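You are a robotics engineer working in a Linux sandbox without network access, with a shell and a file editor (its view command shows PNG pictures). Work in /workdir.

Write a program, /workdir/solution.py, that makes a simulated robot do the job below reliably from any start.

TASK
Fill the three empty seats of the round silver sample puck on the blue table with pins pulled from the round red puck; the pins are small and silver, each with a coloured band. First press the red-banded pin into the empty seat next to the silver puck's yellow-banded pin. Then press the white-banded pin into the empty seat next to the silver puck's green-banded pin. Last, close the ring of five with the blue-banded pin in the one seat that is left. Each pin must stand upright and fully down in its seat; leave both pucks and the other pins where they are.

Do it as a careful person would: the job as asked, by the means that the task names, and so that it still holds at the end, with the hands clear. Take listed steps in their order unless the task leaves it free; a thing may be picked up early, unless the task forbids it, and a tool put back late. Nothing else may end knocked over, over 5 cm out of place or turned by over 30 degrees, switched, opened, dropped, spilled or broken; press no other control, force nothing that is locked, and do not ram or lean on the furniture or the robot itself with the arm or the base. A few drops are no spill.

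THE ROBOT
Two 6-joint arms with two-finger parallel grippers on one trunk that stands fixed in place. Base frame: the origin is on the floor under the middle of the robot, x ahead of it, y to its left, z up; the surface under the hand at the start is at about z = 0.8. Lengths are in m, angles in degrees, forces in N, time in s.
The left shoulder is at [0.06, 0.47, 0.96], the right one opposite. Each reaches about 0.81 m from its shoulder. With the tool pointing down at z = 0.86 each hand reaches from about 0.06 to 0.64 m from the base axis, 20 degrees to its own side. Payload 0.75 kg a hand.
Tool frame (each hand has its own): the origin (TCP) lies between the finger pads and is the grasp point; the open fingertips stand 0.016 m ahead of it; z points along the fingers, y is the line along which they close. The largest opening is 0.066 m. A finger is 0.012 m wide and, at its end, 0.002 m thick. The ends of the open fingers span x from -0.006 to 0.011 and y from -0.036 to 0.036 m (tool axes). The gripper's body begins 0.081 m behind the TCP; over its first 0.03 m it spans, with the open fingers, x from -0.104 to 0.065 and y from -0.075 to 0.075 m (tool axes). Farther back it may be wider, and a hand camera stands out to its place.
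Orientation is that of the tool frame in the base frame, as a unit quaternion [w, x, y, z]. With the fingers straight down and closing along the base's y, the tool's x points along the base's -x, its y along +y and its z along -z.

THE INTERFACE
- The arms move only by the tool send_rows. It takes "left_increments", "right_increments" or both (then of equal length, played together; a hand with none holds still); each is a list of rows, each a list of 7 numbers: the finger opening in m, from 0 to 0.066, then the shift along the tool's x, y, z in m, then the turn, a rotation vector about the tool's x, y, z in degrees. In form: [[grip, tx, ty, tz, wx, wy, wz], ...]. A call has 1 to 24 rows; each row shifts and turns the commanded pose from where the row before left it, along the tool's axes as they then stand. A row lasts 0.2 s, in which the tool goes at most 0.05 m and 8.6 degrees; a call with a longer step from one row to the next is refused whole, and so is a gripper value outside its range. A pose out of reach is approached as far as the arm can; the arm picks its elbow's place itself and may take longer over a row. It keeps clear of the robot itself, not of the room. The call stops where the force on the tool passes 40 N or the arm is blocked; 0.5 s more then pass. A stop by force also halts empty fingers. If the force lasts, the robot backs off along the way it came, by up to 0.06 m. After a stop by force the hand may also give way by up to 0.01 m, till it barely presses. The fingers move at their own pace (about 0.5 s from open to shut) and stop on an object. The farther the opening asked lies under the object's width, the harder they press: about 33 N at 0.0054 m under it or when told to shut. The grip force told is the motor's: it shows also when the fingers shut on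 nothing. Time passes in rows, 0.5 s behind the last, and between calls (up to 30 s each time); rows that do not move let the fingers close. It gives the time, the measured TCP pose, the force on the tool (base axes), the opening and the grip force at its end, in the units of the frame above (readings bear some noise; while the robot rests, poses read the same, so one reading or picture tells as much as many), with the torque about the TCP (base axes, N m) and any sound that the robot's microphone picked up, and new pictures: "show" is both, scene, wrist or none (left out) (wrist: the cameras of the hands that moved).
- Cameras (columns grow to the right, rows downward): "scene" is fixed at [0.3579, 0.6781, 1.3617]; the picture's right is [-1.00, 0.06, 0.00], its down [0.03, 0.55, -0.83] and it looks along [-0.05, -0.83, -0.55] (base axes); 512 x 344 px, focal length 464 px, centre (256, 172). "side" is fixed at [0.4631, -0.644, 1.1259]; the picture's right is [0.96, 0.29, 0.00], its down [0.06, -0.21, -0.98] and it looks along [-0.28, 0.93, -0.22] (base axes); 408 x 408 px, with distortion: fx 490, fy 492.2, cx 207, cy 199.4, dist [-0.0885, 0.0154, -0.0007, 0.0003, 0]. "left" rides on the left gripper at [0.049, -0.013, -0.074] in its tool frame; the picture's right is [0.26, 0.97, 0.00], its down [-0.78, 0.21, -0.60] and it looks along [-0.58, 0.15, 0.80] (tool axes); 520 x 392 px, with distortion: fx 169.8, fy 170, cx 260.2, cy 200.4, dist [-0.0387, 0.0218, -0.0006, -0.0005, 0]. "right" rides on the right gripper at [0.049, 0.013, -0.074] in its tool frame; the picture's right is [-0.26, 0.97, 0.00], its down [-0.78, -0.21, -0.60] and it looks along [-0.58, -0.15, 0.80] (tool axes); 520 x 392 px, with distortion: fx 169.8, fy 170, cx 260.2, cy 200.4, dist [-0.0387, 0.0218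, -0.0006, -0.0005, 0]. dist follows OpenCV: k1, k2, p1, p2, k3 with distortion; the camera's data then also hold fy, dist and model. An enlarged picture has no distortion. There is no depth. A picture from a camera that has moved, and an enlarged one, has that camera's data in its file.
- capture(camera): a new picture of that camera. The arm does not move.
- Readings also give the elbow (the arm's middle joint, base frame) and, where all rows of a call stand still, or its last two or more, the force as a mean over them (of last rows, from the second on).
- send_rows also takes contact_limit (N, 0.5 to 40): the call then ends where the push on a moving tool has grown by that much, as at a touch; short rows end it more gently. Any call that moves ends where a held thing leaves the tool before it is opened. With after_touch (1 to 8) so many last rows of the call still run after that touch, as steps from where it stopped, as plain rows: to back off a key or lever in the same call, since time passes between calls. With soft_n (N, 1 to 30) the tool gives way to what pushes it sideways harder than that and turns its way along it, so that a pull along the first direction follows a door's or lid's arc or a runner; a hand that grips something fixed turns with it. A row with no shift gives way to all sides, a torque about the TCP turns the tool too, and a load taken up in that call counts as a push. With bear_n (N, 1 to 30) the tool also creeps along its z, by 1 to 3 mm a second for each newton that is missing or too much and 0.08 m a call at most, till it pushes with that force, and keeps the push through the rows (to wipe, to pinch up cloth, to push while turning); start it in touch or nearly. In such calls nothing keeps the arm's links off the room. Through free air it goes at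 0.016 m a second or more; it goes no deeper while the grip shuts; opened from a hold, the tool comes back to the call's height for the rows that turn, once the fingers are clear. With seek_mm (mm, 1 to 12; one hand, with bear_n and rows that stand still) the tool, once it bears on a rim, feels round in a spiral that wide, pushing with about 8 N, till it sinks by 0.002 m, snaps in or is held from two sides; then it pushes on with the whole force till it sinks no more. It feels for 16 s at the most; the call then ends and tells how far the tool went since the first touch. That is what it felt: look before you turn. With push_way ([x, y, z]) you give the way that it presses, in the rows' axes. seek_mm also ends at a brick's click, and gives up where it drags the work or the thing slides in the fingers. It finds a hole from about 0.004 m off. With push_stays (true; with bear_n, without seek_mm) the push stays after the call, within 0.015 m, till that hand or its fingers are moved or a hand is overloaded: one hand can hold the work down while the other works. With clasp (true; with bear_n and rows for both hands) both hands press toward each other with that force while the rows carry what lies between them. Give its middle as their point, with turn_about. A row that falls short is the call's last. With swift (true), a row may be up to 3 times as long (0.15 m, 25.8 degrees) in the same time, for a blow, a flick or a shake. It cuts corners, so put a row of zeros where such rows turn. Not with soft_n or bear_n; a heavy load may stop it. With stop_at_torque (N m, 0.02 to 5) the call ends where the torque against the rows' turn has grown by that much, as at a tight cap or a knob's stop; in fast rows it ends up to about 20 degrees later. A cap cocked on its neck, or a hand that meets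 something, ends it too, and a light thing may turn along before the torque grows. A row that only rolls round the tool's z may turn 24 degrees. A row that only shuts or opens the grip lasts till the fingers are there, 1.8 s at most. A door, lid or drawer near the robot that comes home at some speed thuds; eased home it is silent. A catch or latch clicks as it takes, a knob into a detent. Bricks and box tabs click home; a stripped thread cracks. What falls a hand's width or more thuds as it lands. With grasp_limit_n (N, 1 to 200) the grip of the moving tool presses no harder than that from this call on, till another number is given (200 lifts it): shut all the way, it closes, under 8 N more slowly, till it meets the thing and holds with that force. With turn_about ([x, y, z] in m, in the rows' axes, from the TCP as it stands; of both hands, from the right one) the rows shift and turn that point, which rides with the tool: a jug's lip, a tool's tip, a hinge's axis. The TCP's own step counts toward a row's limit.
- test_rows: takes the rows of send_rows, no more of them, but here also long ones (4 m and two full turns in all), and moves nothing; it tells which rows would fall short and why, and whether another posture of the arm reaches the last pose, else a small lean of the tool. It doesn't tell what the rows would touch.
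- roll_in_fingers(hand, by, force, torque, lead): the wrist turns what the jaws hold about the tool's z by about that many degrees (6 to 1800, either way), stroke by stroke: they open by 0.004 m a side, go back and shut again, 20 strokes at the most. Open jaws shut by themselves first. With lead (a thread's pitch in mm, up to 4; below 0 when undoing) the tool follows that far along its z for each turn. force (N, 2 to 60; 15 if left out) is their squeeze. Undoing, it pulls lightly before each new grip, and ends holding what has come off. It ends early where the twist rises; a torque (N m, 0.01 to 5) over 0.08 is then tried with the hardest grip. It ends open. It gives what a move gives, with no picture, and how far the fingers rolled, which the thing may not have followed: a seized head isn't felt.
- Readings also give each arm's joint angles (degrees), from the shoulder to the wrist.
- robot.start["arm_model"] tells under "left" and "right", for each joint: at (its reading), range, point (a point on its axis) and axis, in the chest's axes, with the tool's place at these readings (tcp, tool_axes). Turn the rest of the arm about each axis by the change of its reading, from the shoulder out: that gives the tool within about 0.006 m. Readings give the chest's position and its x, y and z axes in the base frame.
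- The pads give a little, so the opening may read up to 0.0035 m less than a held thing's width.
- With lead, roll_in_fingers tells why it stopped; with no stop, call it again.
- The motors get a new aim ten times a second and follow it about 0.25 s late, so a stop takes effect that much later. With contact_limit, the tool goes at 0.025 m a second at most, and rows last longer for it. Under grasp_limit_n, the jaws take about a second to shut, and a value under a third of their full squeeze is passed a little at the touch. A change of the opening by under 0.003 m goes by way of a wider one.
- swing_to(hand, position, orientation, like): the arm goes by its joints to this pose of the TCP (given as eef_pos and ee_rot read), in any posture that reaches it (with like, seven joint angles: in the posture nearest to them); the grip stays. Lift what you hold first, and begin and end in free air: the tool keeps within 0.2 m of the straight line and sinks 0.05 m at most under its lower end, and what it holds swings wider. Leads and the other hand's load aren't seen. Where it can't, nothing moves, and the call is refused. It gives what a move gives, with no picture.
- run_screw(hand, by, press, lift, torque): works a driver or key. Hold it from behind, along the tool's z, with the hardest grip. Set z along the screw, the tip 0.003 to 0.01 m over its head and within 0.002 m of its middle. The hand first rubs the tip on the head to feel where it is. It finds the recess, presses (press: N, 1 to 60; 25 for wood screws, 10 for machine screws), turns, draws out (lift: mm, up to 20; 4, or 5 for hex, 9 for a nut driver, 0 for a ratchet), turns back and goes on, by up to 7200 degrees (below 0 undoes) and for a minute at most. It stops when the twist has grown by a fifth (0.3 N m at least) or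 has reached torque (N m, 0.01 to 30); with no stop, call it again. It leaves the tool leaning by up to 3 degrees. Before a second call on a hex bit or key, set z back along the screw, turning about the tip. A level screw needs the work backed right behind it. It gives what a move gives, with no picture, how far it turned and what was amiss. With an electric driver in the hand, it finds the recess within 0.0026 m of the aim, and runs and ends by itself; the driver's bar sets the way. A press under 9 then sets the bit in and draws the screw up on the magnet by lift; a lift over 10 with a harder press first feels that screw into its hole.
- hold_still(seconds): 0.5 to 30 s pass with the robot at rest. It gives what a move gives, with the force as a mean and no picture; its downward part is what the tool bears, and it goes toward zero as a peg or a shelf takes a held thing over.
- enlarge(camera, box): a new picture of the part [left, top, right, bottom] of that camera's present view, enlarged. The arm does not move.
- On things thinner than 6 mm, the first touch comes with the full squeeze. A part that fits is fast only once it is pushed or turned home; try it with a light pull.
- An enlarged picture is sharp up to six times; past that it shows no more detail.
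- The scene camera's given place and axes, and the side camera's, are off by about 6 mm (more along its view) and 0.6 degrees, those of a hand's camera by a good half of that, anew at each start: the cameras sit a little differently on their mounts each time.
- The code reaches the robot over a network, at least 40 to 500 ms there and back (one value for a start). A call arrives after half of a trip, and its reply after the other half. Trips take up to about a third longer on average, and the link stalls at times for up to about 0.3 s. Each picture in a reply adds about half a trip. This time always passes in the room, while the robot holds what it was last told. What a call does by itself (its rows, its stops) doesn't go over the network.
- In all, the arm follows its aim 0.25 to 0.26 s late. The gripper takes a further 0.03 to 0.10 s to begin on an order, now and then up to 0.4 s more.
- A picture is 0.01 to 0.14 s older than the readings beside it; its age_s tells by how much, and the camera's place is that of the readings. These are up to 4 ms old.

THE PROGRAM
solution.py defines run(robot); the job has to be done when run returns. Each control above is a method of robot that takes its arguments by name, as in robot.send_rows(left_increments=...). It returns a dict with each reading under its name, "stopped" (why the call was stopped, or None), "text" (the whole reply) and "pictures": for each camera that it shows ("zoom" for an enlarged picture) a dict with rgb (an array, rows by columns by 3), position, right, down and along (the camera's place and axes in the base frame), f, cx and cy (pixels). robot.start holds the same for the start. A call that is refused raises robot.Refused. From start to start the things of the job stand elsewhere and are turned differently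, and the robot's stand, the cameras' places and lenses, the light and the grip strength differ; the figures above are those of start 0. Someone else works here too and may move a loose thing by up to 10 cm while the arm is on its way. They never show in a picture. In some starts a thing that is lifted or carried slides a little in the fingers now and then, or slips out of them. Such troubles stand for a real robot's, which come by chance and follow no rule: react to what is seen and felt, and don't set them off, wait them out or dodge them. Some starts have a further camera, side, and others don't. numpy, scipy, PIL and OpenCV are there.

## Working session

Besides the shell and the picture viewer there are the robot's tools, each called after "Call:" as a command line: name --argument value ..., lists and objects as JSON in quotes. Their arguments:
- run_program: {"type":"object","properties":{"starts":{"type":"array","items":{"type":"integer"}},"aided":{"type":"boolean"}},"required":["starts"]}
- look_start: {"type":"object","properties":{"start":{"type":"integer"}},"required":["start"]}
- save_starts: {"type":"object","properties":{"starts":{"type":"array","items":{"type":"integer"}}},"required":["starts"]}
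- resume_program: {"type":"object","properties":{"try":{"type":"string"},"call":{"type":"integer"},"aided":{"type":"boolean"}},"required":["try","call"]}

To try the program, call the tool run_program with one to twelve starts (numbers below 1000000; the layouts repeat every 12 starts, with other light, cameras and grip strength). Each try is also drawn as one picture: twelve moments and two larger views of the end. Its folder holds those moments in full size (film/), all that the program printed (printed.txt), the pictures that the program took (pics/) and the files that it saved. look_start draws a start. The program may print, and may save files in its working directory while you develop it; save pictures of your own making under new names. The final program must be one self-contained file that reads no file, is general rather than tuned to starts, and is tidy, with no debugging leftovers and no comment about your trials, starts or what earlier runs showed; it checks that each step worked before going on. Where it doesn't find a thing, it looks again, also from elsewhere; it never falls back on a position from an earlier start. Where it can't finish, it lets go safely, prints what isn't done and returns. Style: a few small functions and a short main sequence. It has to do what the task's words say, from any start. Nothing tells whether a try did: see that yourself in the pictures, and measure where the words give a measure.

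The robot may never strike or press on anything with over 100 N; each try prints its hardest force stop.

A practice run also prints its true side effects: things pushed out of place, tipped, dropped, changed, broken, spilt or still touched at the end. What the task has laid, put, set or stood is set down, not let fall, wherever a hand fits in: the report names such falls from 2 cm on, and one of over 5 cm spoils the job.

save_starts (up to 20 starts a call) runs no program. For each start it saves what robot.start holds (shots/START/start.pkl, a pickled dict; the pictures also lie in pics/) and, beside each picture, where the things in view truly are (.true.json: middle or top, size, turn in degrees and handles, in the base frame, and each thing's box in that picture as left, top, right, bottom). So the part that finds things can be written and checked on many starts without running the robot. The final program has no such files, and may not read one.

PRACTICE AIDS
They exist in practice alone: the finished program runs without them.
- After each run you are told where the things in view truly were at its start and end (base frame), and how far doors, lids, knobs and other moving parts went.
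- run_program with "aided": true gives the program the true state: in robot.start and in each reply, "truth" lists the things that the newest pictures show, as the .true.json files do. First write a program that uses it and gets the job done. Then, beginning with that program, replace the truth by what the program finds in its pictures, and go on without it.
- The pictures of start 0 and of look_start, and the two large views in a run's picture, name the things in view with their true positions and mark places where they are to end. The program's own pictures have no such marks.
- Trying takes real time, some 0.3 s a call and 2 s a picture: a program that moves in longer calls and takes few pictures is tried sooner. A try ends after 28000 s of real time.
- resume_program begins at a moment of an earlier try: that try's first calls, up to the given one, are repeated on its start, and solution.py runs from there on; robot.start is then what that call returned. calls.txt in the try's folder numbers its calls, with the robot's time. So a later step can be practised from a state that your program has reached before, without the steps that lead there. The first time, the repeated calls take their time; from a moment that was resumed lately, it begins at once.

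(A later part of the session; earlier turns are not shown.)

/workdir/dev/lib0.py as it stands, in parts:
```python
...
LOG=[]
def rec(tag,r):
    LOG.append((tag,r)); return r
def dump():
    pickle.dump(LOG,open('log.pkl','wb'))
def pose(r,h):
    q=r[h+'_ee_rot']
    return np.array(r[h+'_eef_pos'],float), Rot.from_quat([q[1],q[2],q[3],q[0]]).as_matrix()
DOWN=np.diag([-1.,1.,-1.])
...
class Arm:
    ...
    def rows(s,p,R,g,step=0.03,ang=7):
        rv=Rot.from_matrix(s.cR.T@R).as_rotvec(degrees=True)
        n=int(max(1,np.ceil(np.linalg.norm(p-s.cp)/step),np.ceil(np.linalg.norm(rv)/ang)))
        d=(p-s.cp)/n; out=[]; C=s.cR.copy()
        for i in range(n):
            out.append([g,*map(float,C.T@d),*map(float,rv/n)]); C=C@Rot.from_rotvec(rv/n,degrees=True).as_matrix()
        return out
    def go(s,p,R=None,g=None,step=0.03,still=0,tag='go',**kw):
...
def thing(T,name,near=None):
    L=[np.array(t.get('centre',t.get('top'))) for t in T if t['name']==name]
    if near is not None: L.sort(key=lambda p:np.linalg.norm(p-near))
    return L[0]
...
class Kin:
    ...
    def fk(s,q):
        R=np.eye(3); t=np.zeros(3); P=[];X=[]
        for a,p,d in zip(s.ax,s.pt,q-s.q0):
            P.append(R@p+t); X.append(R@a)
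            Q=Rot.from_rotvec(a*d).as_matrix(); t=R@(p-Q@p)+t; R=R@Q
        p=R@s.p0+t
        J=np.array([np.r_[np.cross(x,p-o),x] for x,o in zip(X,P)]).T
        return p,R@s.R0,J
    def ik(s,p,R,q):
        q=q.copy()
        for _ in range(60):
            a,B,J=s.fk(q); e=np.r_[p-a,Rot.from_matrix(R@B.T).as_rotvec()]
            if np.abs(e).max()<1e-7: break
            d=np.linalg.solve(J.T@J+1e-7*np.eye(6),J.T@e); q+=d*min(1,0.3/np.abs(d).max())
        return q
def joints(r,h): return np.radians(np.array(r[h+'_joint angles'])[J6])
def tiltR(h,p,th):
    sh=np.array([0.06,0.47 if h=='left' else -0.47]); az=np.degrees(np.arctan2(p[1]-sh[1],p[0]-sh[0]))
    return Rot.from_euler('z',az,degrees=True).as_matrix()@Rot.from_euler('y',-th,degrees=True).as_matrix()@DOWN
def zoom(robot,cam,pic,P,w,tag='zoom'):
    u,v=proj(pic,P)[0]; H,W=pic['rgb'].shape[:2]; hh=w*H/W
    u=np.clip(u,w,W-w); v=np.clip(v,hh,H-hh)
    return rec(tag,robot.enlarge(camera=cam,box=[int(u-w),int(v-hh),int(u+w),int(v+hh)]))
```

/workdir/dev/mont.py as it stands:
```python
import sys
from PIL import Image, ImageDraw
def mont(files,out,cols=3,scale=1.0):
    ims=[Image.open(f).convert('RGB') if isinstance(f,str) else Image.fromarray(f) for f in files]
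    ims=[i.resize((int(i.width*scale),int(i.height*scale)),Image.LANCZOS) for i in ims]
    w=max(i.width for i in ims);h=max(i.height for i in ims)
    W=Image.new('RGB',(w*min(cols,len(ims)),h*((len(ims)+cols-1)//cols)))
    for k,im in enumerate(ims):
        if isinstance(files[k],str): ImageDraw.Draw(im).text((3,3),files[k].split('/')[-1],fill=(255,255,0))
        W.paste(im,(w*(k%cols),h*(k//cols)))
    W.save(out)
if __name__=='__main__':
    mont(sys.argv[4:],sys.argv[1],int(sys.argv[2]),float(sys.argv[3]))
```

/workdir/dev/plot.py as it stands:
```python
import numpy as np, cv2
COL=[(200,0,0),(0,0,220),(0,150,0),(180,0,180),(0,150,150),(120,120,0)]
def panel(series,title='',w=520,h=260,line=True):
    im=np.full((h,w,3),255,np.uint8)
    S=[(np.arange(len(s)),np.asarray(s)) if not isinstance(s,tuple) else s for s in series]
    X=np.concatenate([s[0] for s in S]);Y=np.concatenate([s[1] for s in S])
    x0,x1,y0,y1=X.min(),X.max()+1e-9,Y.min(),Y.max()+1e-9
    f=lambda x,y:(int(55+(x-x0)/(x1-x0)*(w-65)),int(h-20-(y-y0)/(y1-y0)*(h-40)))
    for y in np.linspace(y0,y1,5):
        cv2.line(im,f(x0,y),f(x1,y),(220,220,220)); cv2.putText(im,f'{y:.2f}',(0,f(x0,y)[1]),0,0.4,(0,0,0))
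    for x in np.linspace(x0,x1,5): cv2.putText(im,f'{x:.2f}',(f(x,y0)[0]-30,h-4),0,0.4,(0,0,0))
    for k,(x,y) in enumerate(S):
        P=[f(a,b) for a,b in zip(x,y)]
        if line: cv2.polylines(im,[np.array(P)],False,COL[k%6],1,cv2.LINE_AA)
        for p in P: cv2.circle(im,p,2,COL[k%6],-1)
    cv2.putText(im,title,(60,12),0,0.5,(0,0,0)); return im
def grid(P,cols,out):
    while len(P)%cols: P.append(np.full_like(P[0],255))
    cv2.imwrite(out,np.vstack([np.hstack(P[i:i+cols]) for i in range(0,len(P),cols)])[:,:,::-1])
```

View /workdir/pics/a.png

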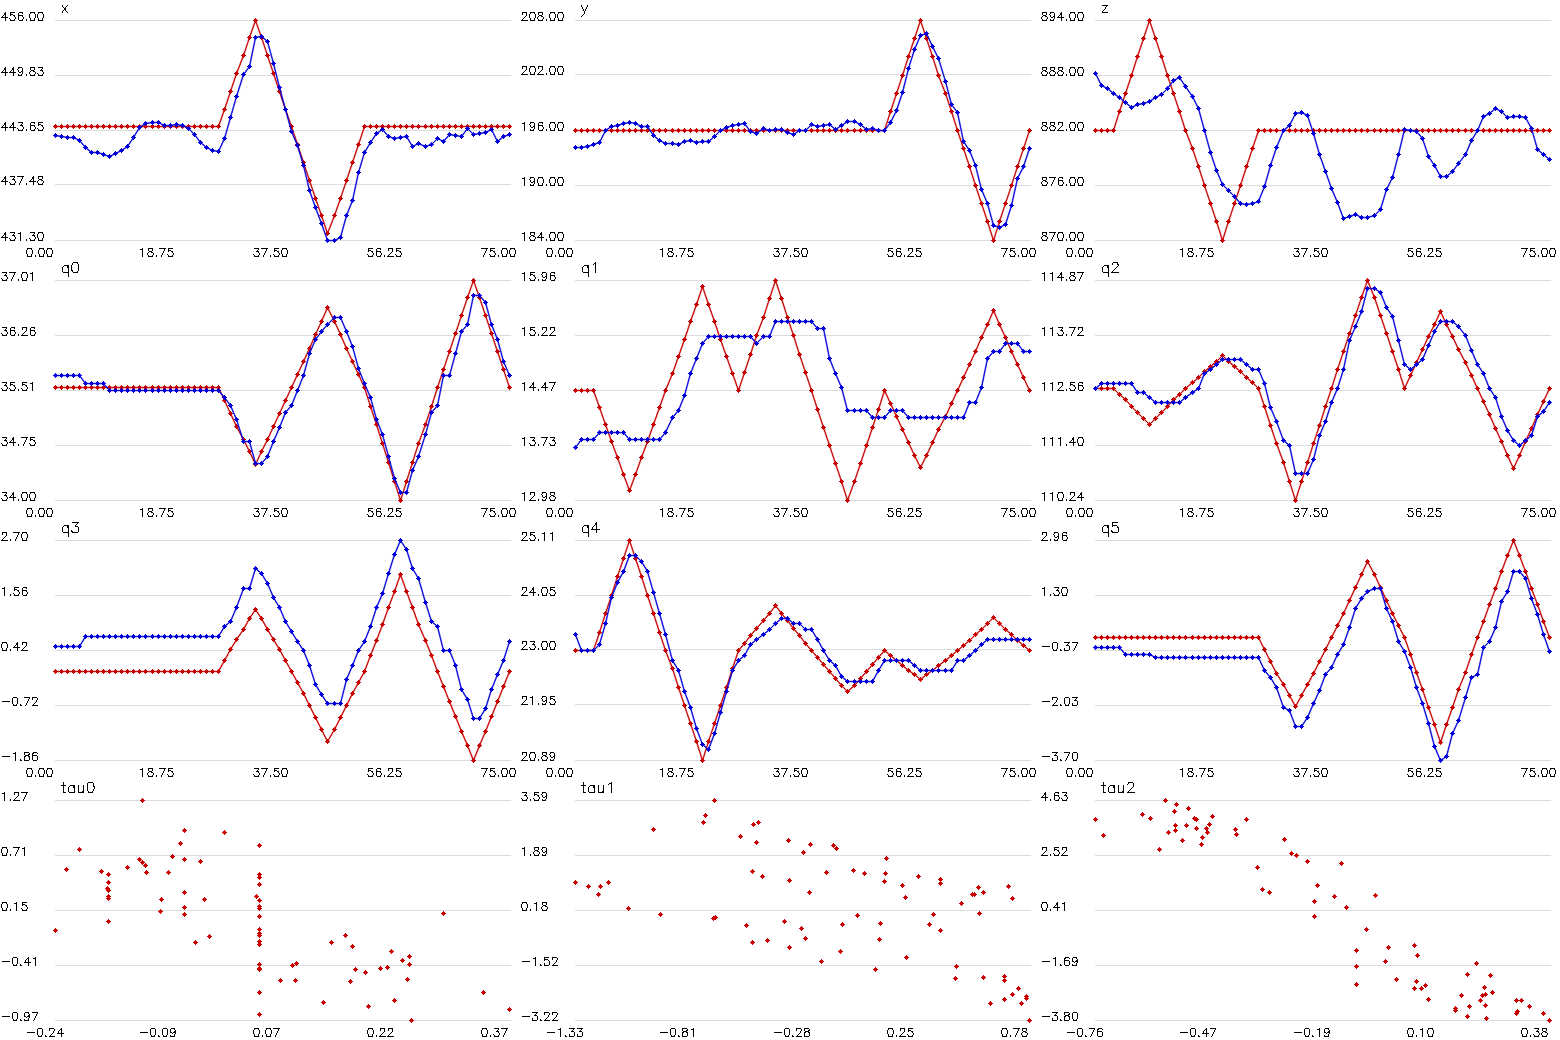

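```bash
cd /workdir; cat >> dev/lib0.py <<'E'
import builtins
_F=open('out.txt','w')
def print(*a): builtins.print(*a,file=_F,flush=True)
E
cat > dev/e3.py <<'E'
def run(robot):
    T=robot.start['truth']; rec('start',robot.start); S=robot.start['pictures']
    red=thing(T,'red sample puck'); sil=thing(T,'silver sample puck')
    for cam in ('scene','side'):
        for c in (red,sil): zoom(robot,cam,S[cam],c+[0,0,0.008],S[cam]['rgb'].shape[1]/12,cam)
    h='left'
    B=Arm(robot,'right'); B.go([0.25,-0.45,1.05])
    A=Arm(robot,h)
    for c,ths in ((sil,(0,25,45)),(red,(20,35,50))):
        for th in ths:
            R=tiltR(h,c,th)
            A.go(c+[0,0,0.11],R,g=0.02,still=1)
            for z in (0.075,0.045):
                r=A.go(c+[0,0,z],R,show='wrist',still=1)
                zoom(robot,h,r['pictures'][h],c+[0,0,0.008],80)
            A.go(c+[0,0,0.11],R,g=0.02,still=1)
    p=np.array([0.46,0.05,0.90]); R=Rot.from_euler('z',-10,degrees=True).as_matrix()@Rot.from_euler('y',-10,degrees=True).as_matrix()@DOWN
    A.go(p+[0,0,0.04],R)
    for g in (0,0.01,0.02,0.035,0.05):
        r=A.go(p,R,g=g,still=4,show='wrist')
        rec(f'f{g}',robot.enlarge(camera=h,box=[195,130,325,228]))
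        if g in(0,0.02):
            for cam in ('scene','side'): zoom(robot,cam,S[cam],p+[0,0,0.02],S[cam]['rgb'].shape[1]/12,cam)
    dump()
E
cat dev/lib0.py dev/e3.py > solution.py
```

```text
(no output)
```

Call:
run_program --starts '[0]' --aided true

```text
start 0: the program ran to its end; ended at 81 s after 56 calls; force stops 0; side effects: none; picture: runs/004_start0/film.png
truly, at the start (base frame, m): red sample pin middle [0.37, -0.071, 0.831], turned -90.0 degrees; seat of the silver sample puck top [0.456, 0.213, 0.822], turned -90.0 degrees; white sample pin middle [0.35, -0.056, 0.831], turned -90.0 degrees; seat of the silver sample puck top [0.424, 0.19, 0.822], turned -90.0 degrees; blue sample pin middle [0.39, -0.056, 0.831], turned -90.0 degrees; seat of the silver sample puck top [0.432, 0.213, 0.822], turned -90.0 degrees; yellow sample pin middle [0.358, -0.033, 0.831], turned -90.0 degrees; green sample pin middle [0.382, -0.033, 0.831], turned -90.0 degrees; red sample puck middle [0.37, -0.05, 0.812], turned -90.0 degrees; green sample pin middle [0.444, 0.175, 0.831], turned -90.0 degrees; yellow sample pin middle [0.464, 0.19, 0.831], turned -90.0 degrees; silver sample puck middle [0.444, 0.196, 0.812], turned -90.0 degrees; tool head middle [0.655, -0.204, 0.825], turned 147.0 degrees
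truly, at the end (base frame, m): red sample pin middle [0.37, -0.071, 0.831], turned -90.0 degrees; seat of the silver sample puck top [0.456, 0.213, 0.822], turned -90.0 degrees; white sample pin middle [0.35, -0.056, 0.831], turned -90.0 degrees; seat of the silver sample puck top [0.424, 0.19, 0.822], turned -90.0 degrees; blue sample pin middle [0.39, -0.056, 0.831], turned -90.0 degrees; seat of the silver sample puck top [0.432, 0.213, 0.822], turned -90.0 degrees; green sample pin middle [0.382, -0.033, 0.831], turned -90.0 degrees; green sample pin middle [0.444, 0.175, 0.831], turned -90.0 degrees; yellow sample pin middle [0.358, -0.033, 0.831], turned -90.0 degrees; yellow sample pin middle [0.464, 0.19, 0.831], turned -90.0 degrees; red sample puck middle [0.37, -0.05, 0.812], turned -90.0 degrees; silver sample puck middle [0.444, 0.196, 0.812], turned -90.0 degrees; tool head middle [0.655, -0.204, 0.825], turned 147.0 degrees; left shutter button middle [0.788, 0.08, 0.863], slid to -0.0 (shut 0.0, open 0.003); right shutter button middle [0.788, -0.01, 0.863], slid to -0.0 (shut 0.0, open 0.003); x-ray off button middle [0.788, 0.17, 0.863], slid to -0.0 (shut 0.0, open 0.003)
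truly, parts that move: yellow cable tag turns from -70 (shut) to 70 (open) degrees: 0 at the start, 0 to 0 on the way, 0 at the end; x-ray off button slides from 0 (shut) to 3 (open) mm: -0 at the start, -0 to -0 on the way, -0 at the end; x-ray start button slides from 0 (shut) to 3 (open) mm: -0 at the start, -0 to -0 on the way, -0 at the end; left shutter button slides from 0 (shut) to 3 (open) mm: -0 at the start, -0 to -0 on the way, -0 at the end; table top drawer slides from 0 (shut) to 340 (open) mm: 0 at the start, 0 to 0 on the way, 0 at the end; right shutter button slides from 0 (shut) to 3 (open) mm: -0 at the start, -0 to -0 on the way, -0 at the end; scan button slides from 0 (shut) to 3 (open) mm: -0 at the start, -0 to -0 on the way, -0 at the end
```

```bash
cd /workdir; cut -c1-170 runs/004_start0/out.txt | head -30; ls runs/004_start0/pics/*zoom.png | wc -l; Z=($(ls runs/004_start0/pics/*zoom.png)); python3 dev/mont.py pics/a.png 4 1 ${Z[@]:0:16}; python3 dev/mont.py pics/b.png 3 1 ${Z[@]:16:9}
```

```text
go right t 6.2 cmd [ 0.25 -0.45  1.05] err mm [3.9 1.8 0.4] rot [ 0.8  -0.11  0.11] F [11.4, 1.3, 4.2] gap 0.0658 0.1 None
go left t 9.2 cmd [0.444 0.196 0.922] err mm [-3.9  0.7  0.7] rot [ 0.1   0.33 -0.02] F [-12.7, 8.9, -0.8] gap 0.0198 0.0 None
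go left t 10.7 cmd [0.444 0.196 0.887] err mm [-0.6 -1.6  5. ] rot [-0.32 -0.26 -0.02] F [1.5, -2.3, 5.7] gap 0.0198 0.1 None
go left t 13.0 cmd [0.444 0.196 0.857] err mm [ 0. -2.  6.] rot [-0.32 -0.26 -0.02] F [2.6, -2.3, 5.6] gap 0.0198 0.2 None
go left t 15.8 cmd [0.444 0.196 0.922] err mm [ -3.2   0.7 -16.3] rot [ 0.89  1.64 -0.02] F [-0.6, -0.2, -8.4] gap 0.0198 0.1 None
go left t 17.8 cmd [0.444 0.196 0.922] err mm [ -1.6  -0.7 -10. ] rot [ 0.77  1.47 -0.23] F [12.9, -8.3, -1.4] gap 0.0198 0.1 None
go left t 19.4 cmd [0.444 0.196 0.887] err mm [ 1.  -2.1  6.2] rot [-0.39 -0.23 -0.21] F [2.7, -1.9, 6.3] gap 0.0198 0.1 None
go left t 21.7 cmd [0.444 0.196 0.857] err mm [ 0.6 -1.8  7.5] rot [-0.36 -0.13 -0.22] F [2.4, -2.8, 5.8] gap 0.0198 0.0 None
go left t 24.4 cmd [0.444 0.196 0.922] err mm [ -2.    0.  -13.5] rot [ 0.91  1.57 -0.18] F [-1.1, 0.8, -8.6] gap 0.0198 0.1 None
go left t 26.1 cmd [0.444 0.196 0.922] err mm [-0.3 -1.2 -8.5] rot [ 0.72  1.34 -0.19] F [11.4, -6.6, -2.5] gap 0.0198 0.1 None
go left t 27.8 cmd [0.444 0.196 0.887] err mm [ 1.  -1.5  7.3] rot [-0.37 -0.09  0.07] F [1.8, -0.8, 6.3] gap 0.0198 0.1 None
go left t 30.0 cmd [0.444 0.196 0.857] err mm [ 0.8 -1.3  6.4] rot [-0.26 -0.24  0.02] F [3.2, -1.4, 6.7] gap 0.0198 0.1 None
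go left t 32.7 cmd [0.444 0.196 0.922] err mm [ -3.1   1.1 -12.9] rot [0.75 1.38 0.08] F [-1.4, -0.3, -9.8] gap 0.0198 0.2 None
go left t 35.6 cmd [ 0.37  -0.05   0.922] err mm [0.8 0.1 2.5] rot [-0.09 -0.46  0.35] F [-12.2, 19.9, -3.5] gap 0.0198 0.0 None
go left t 37.2 cmd [ 0.37  -0.05   0.887] err mm [ 1.5 -2.2  6.9] rot [-0.12 -0.22 -0.21] F [0.8, -2.3, 5.8] gap 0.0198 0.1 None
go left t 39.4 cmd [ 0.37  -0.05   0.857] err mm [ 1.2 -2.   5.6] rot [-0.08 -0.38 -0.18] F [2.1, -3.8, 5.7] gap 0.0198 0.1 None
go left t 42.2 cmd [ 0.37  -0.05   0.922] err mm [ -1.1   2.5 -24. ] rot [ 2.17  1.03 -0.06] F [0.2, 1.5, -8.2] gap 0.0198 0.1 None
go left t 44.0 cmd [ 0.37  -0.05   0.922] err mm [ -0.9   0.6 -18.7] rot [1.73 1.02 0.08] F [11.0, -18.4, -1.4] gap 0.0198 0.0 None
go left t 45.6 cmd [ 0.37  -0.05   0.887] err mm [ 0.5 -0.8  6.4] rot [-0.08 -0.32 -0.1 ] F [2.3, -2.6, 6.2] gap 0.0198 0.0 None
go left t 47.9 cmd [ 0.37  -0.05   0.857] err mm [ 0.5 -1.1  6.5] rot [-0.08 -0.32 -0.1 ] F [0.9, -3.3, 5.9] gap 0.0198 0.1 None
go left t 50.5 cmd [ 0.37  -0.05   0.922] err mm [ -1.6   3.7 -22.3] rot [2.02 0.86 0.17] F [0.0, 1.2, -8.4] gap 0.0198 0.1 None
go left t 52.3 cmd [ 0.37  -0.05   0.922] err mm [ -1.4   1.6 -17.5] rot [ 1.99  0.93 -0.11] F [9.9, -15.3, -4.3] gap 0.0198 0.1 None
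go left t 53.9 cmd [ 0.37  -0.05   0.887] err mm [ 0.1 -1.3  6.2] rot [ 0.16 -0.21 -0.09] F [1.8, -1.9, 6.0] gap 0.0198 0.0 None
go left t 56.1 cmd [ 0.37  -0.05   0.857] err mm [-1.2 -2.3  6. ] rot [ 0.07 -0.16 -0.13] F [1.9, -3.4, 5.3] gap 0.0198 0.0 None
go left t 58.8 cmd [ 0.37  -0.05   0.922] err mm [ -1.2   2.1 -20.6] rot [2.1  1.1  0.19] F [1.0, -1.1, -8.3] gap 0.0198 0.0 None
go left t 61.8 cmd [0.46 0.05 0.94] err mm [-0.7  0.   1.5] rot [ 0.1  -0.03 -0.36] F [-18.3, 19.8, -5.8] gap 0.0198 0.0 None
go left t 64.0 cmd [0.46 0.05 0.9 ] err mm [-0.2 -0.9  3.5] rot [-0.23  0.11 -0.39] F [3.3, -3.4, 5.9] gap 0.0 26.3 None
go left t 68.5 cmd [0.46 0.05 0.9 ] err mm [0.7 0.2 2.2] rot [ 0.06 -0.03  0.1 ] F [3.6, -2.8, 4.5] gap 0.0101 0.1 None
go left t 71.6 cmd [0.46 0.05 0.9 ] err mm [-0.1 -0.3  1.1] rot [-0.05  0.22  0.21] F [0.0, -0.8, 2.8] gap 0.0198 0.0 None
go left t 76.2 cmd [0.46 0.05 0.9 ] err mm [0.5 0.4 0.3] rot [0.07 0.09 0.1 ] F [0.5, -0.6, 2.6] gap 0.0351 0.1 None
25
```

View /workdir/pics/a.png

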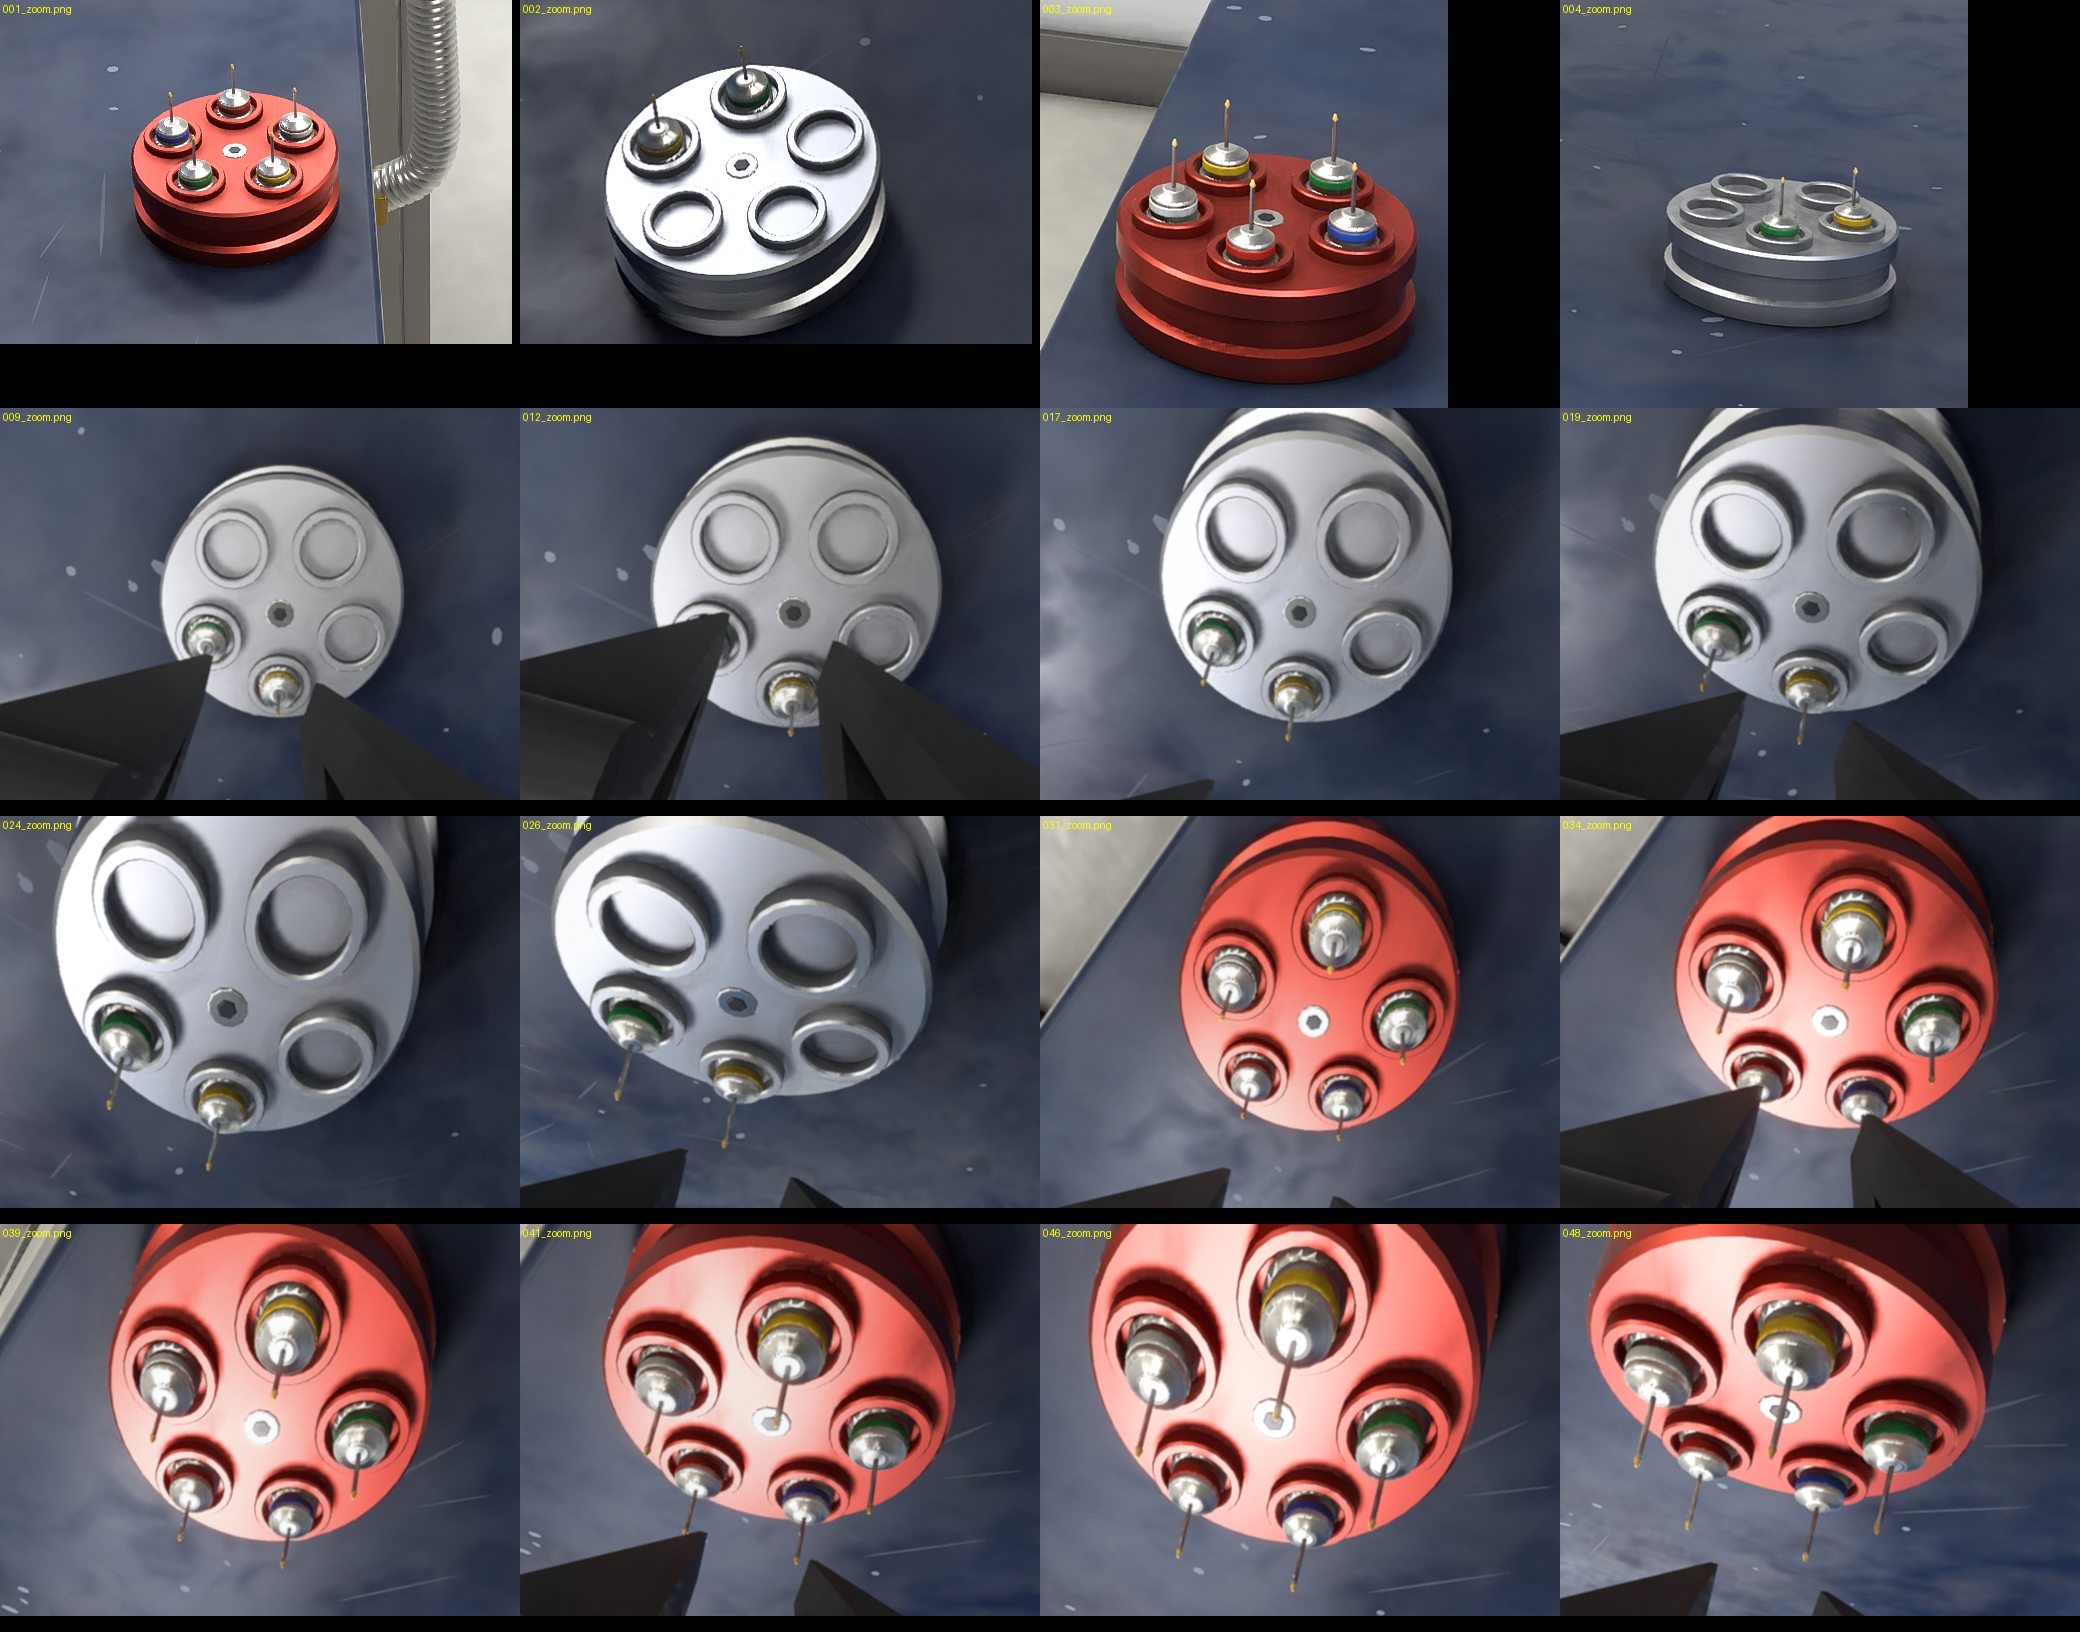

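View /workdir/pics/b.png

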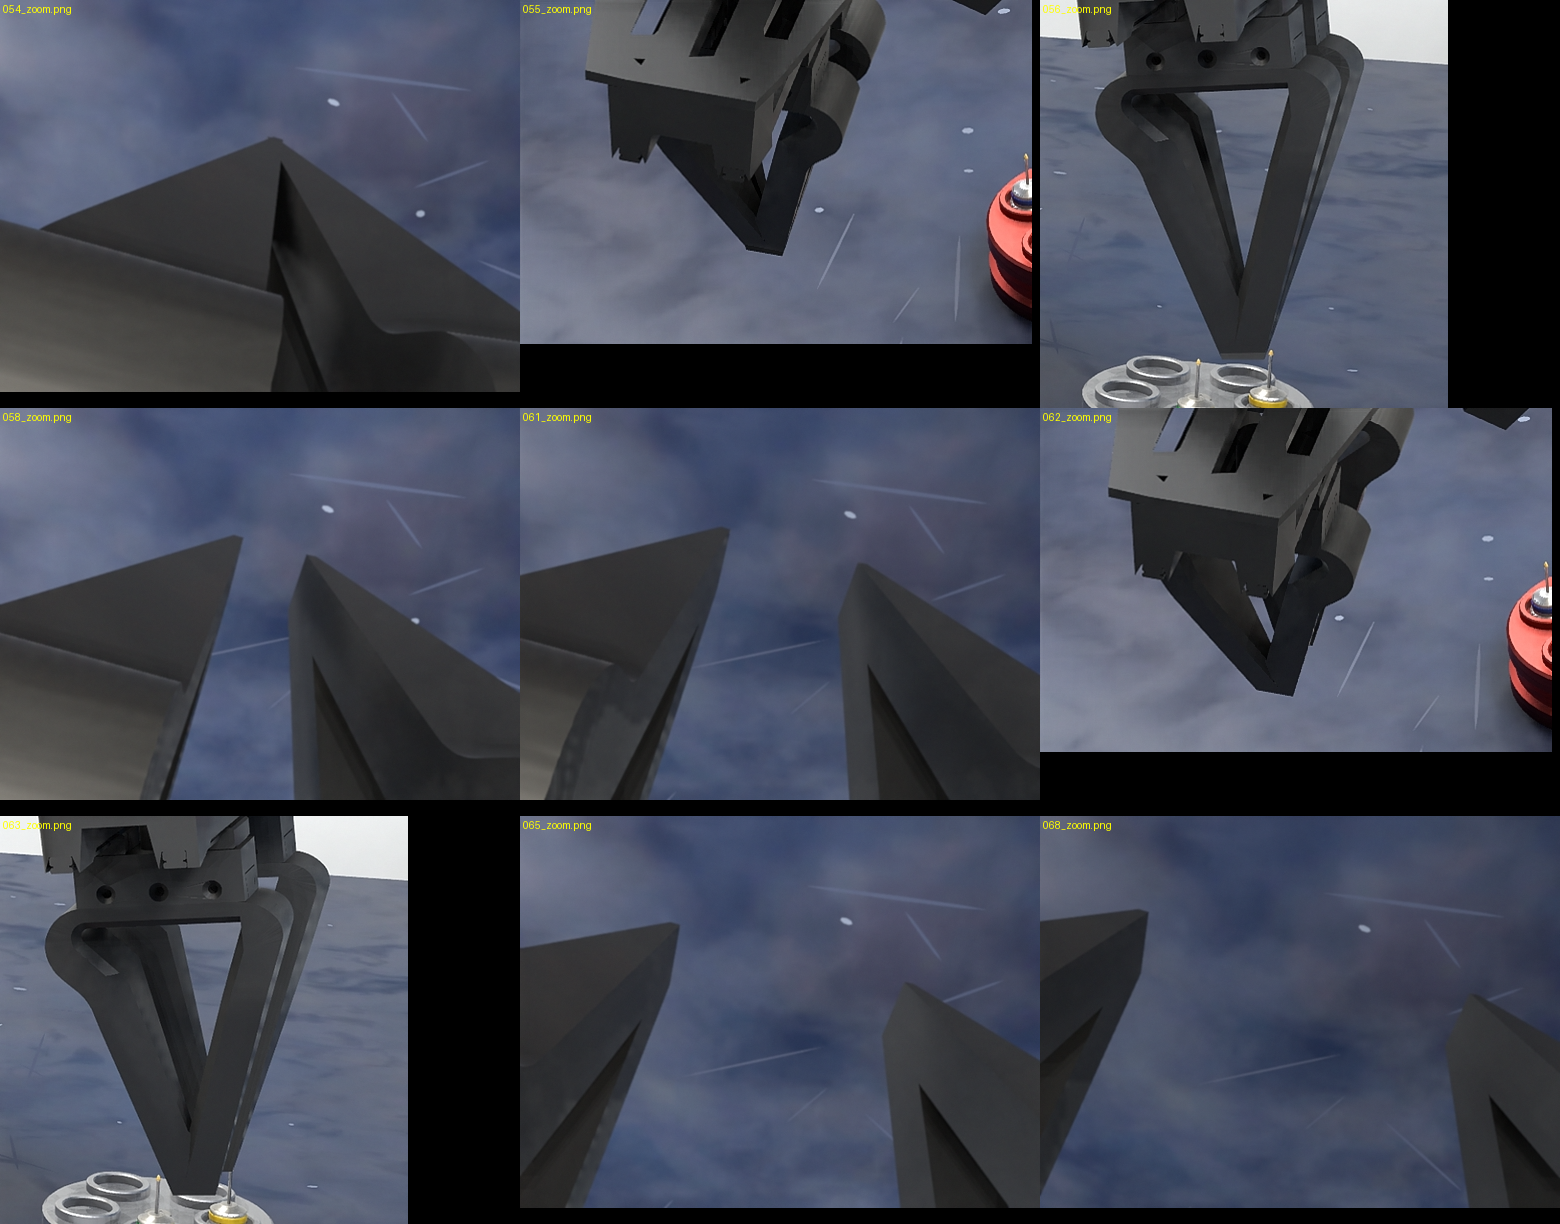

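```bash
cd /workdir; cat > dev/e4.py <<'E'
import time
def run(robot):
    T=robot.start['truth']; rec('start',robot.start)
    red=thing(T,'red sample puck'); sil=thing(T,'silver sample puck')
    h='right'
    B=Arm(robot,'left'); B.go([0.25,0.45,1.05])
    A=Arm(robot,h); K=Kin(robot.start,h)
    def jr(): LOG.append(('cmd',(A.cp.copy(),A.cR.copy())))
    def hold(n):
        for s in [0.5]*4+[1]*4+[3]*n:
            A.r=rec('hold',robot.hold_still(seconds=s)); jr()
    c=sil; R=tiltR(h,c,40)
    A.go(c+[0,0,0.14],R,g=0.025,still=3); jr()
    p=c+[0,0,0.07]
    t0=time.time()
    A.go(p,R); jr(); hold(8)
    print('real',time.time()-t0)
    p=p+[0,0,0.04]; A.go(p,R); jr(); hold(8)
    p=p+[0,0,-0.004]; A.go(p,R); jr(); hold(5)
    p=p+[-0.01,-0.01,0]; A.go(p,R); jr(); hold(5)
    p=p+[0.006,-0.006,0]; A.go(p,R); jr(); hold(5)
    dump()
E
cat dev/lib0.py dev/e4.py > solution.py
```

```text
(no output)
```

Call:
run_program --starts '[8]' --aided true

```text
start 8: the program ran to its end; ended at 186 s after 78 calls; force stops 0; side effects: none; picture: runs/005_start8/film.png
truly, at the start (base frame, m): red sample pin middle [0.485, -0.165, 0.831], turned -90.0 degrees; seat of the silver sample puck top [0.5, 0.045, 0.822], turned 66.0 degrees; white sample pin middle [0.465, -0.151, 0.831], turned -90.0 degrees; seat of the silver sample puck top [0.539, 0.054, 0.822], turned 66.0 degrees; blue sample pin middle [0.505, -0.151, 0.831], turned -90.0 degrees; seat of the silver sample puck top [0.523, 0.035, 0.822], turned 66.0 degrees; yellow sample pin middle [0.502, 0.07, 0.831], turned 66.0 degrees; green sample pin middle [0.526, 0.075, 0.831], turned 66.0 degrees; silver sample puck middle [0.518, 0.056, 0.812], turned 66.0 degrees;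 yellow sample pin middle [0.473, -0.127, 0.831], turned -90.0 degrees; green sample pin middle [0.497, -0.127, 0.831], turned -90.0 degrees; red sample puck middle [0.485, -0.144, 0.812], turned -90.0 degrees
truly, at the end (base frame, m): red sample pin middle [0.485, -0.165, 0.831], turned -90.0 degrees; seat of the silver sample puck top [0.5, 0.045, 0.822], turned 66.0 degrees; white sample pin middle [0.465, -0.151, 0.831], turned -90.0 degrees; seat of the silver sample puck top [0.539, 0.054, 0.822], turned 66.0 degrees; blue sample pin middle [0.505, -0.151, 0.831], turned -90.0 degrees; seat of the silver sample puck top [0.523, 0.035, 0.822], turned 66.0 degrees; yellow sample pin middle [0.502, 0.07, 0.831], turned 66.0 degrees; green sample pin middle [0.526, 0.075, 0.831], turned 66.0 degrees; silver sample puck middle [0.518, 0.056, 0.812], turned 66.0 degrees; green sample pin middle [0.497, -0.127, 0.831], turned -90.0 degrees; yellow sample pin middle [0.473, -0.127, 0.831], turned -90.0 degrees; red sample puck middle [0.485, -0.144, 0.812], turned -90.0 degrees; tool head middle [0.705, -0.204, 0.825], turned 147.0 degrees; left shutter button middle [0.838, 0.08, 0.863], slid to -0.0 (shut 0.0, open 0.003); right shutter button middle [0.838, -0.01, 0.863], slid to -0.0 (shut 0.0, open 0.003); x-ray off button middle [0.838, 0.17, 0.863], slid to -0.0 (shut 0.0, open 0.003)
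truly, parts that move: left shutter button slides from 0 (shut) to 3 (open) mm: -0 at the start, -0 to -0 on the way, -0 at the end; right shutter button slides from 0 (shut) to 3 (open) mm: -0 at the start, -0 to -0 on the way, -0 at the end; x-ray off button slides from 0 (shut) to 3 (open) mm: -0 at the start, -0 to -0 on the way, -0 at the end
```

```bash
cd /workdir; cat > dev/an2.py <<'E'
exec(open('dev/lib0.py').read().split('import builtins')[0])
import sys; sys.path.insert(0,'dev')
from plot import *
L=pickle.load(open(sys.argv[1]+'/log.pkl','rb')); h=sys.argv[2]
K=Kin(L[0][1],h); rows=[]
def best(r):
    q0=joints(r,h); q=q0.copy(); p,R=pose(r,h)
    for _ in range(3):
        a,B,J=K.fk(q); e=np.r_[(p-a)/1e-4,Rot.from_matrix(R@B.T).as_rotvec()/8e-4,(q0-q)/6e-4]
        q+=np.linalg.lstsq(np.vstack([J[:3]/1e-4,J[3:]/8e-4,np.eye(6)/6e-4]),e,rcond=None)[0]
    return q
for (t,r),(t2,c) in zip(L,L[1:]):
    if t2=='cmd':
        qm=best(r); qc=K.ik(*c,qm); p,R=pose(r,h)
        tau=K.fk(qm)[2].T@np.r_[r[h+'_force'],r[h+'_torque']]
        rows.append(np.r_[c[0]*1000,p*1000,np.degrees(qc),np.degrees(qm),r[h+'_force'],r['time']])
D=np.array(rows)[1:]; t=D[:,-1]; print(D[0,6:18])
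P=[panel([(t,D[:,3+i]-D[:,i])],'err '+'xyz'[i]) for i in range(3)]+[panel([(t,D[:,6+i]-D[:,12+i])],f'cmd-q{i}') for i in range(6)]+[panel([(t,D[:,18+i])],f'F{i}') for i in range(3)]
grid(P,3,'pics/a.png')
E
R=$(ls -d runs/*|tail -1); grep real $R/out.txt; python3 dev/an2.py $R right
```

```text
real 42.25817894935608
[48.9572 52.8317 48.4522 -0.0015 38.7596 -0.0493 49.0835 52.7619 46.8597 -0.08   39.9929  0.0312]
```

View /workdir/pics/a.png

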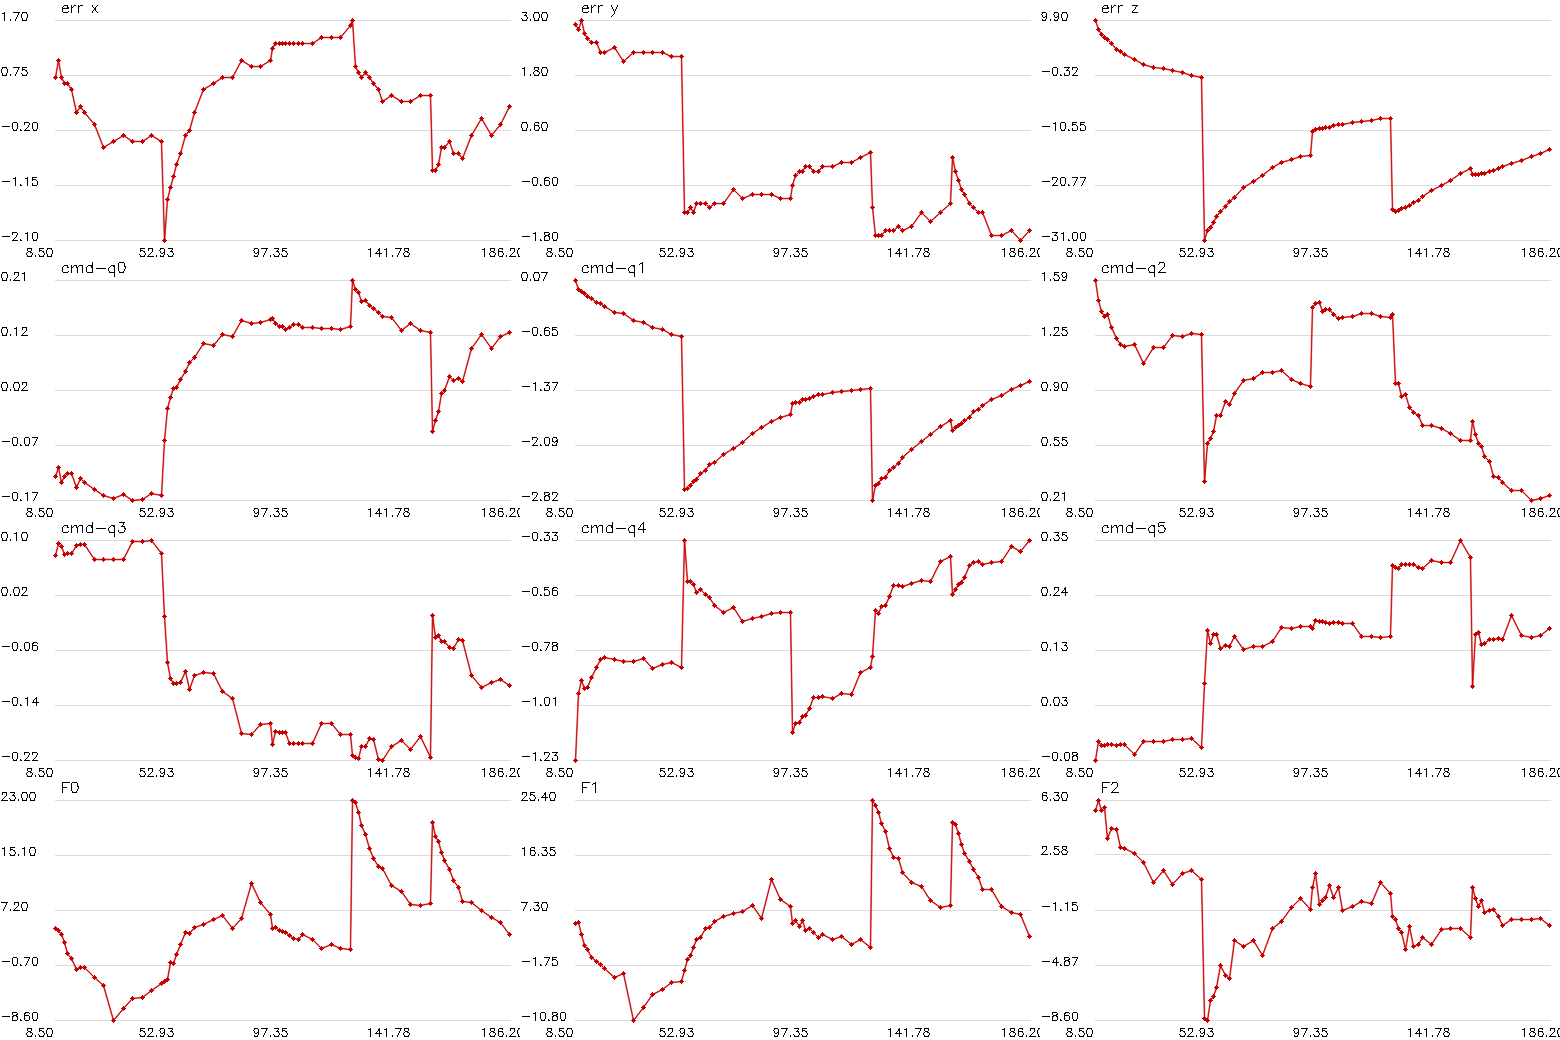

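```bash
cd /workdir; python3 -c "
import cv2,json
P='runs/004_start0/pics/'
a=cv2.imread(P+'003_zoom.png')[80:400,60:390]; a=cv2.resize(a,None,fx=3.5,fy=3.5,interpolation=cv2.INTER_CUBIC)
b=cv2.imread(P+'048_zoom.png')[20:340,130:400]; b=cv2.resize(b,None,fx=3.5,fy=3.5,interpolation=cv2.INTER_CUBIC)
import numpy as np
cv2.imwrite('pics/a.png',np.hstack([a,b])); print(open(P+'003_zoom.json').read())
"
```

```text
{"position": [0.4631, -0.644, 1.1259], "right": [0.9575, 0.2885, 0.0], "down": [0.0628, -0.2084, -0.976], "along": [-0.2816, 0.9345, -0.2176], "f": 2874.5, "cx": -157.9, "cy": -542.8, "age_s": 0.098}
```

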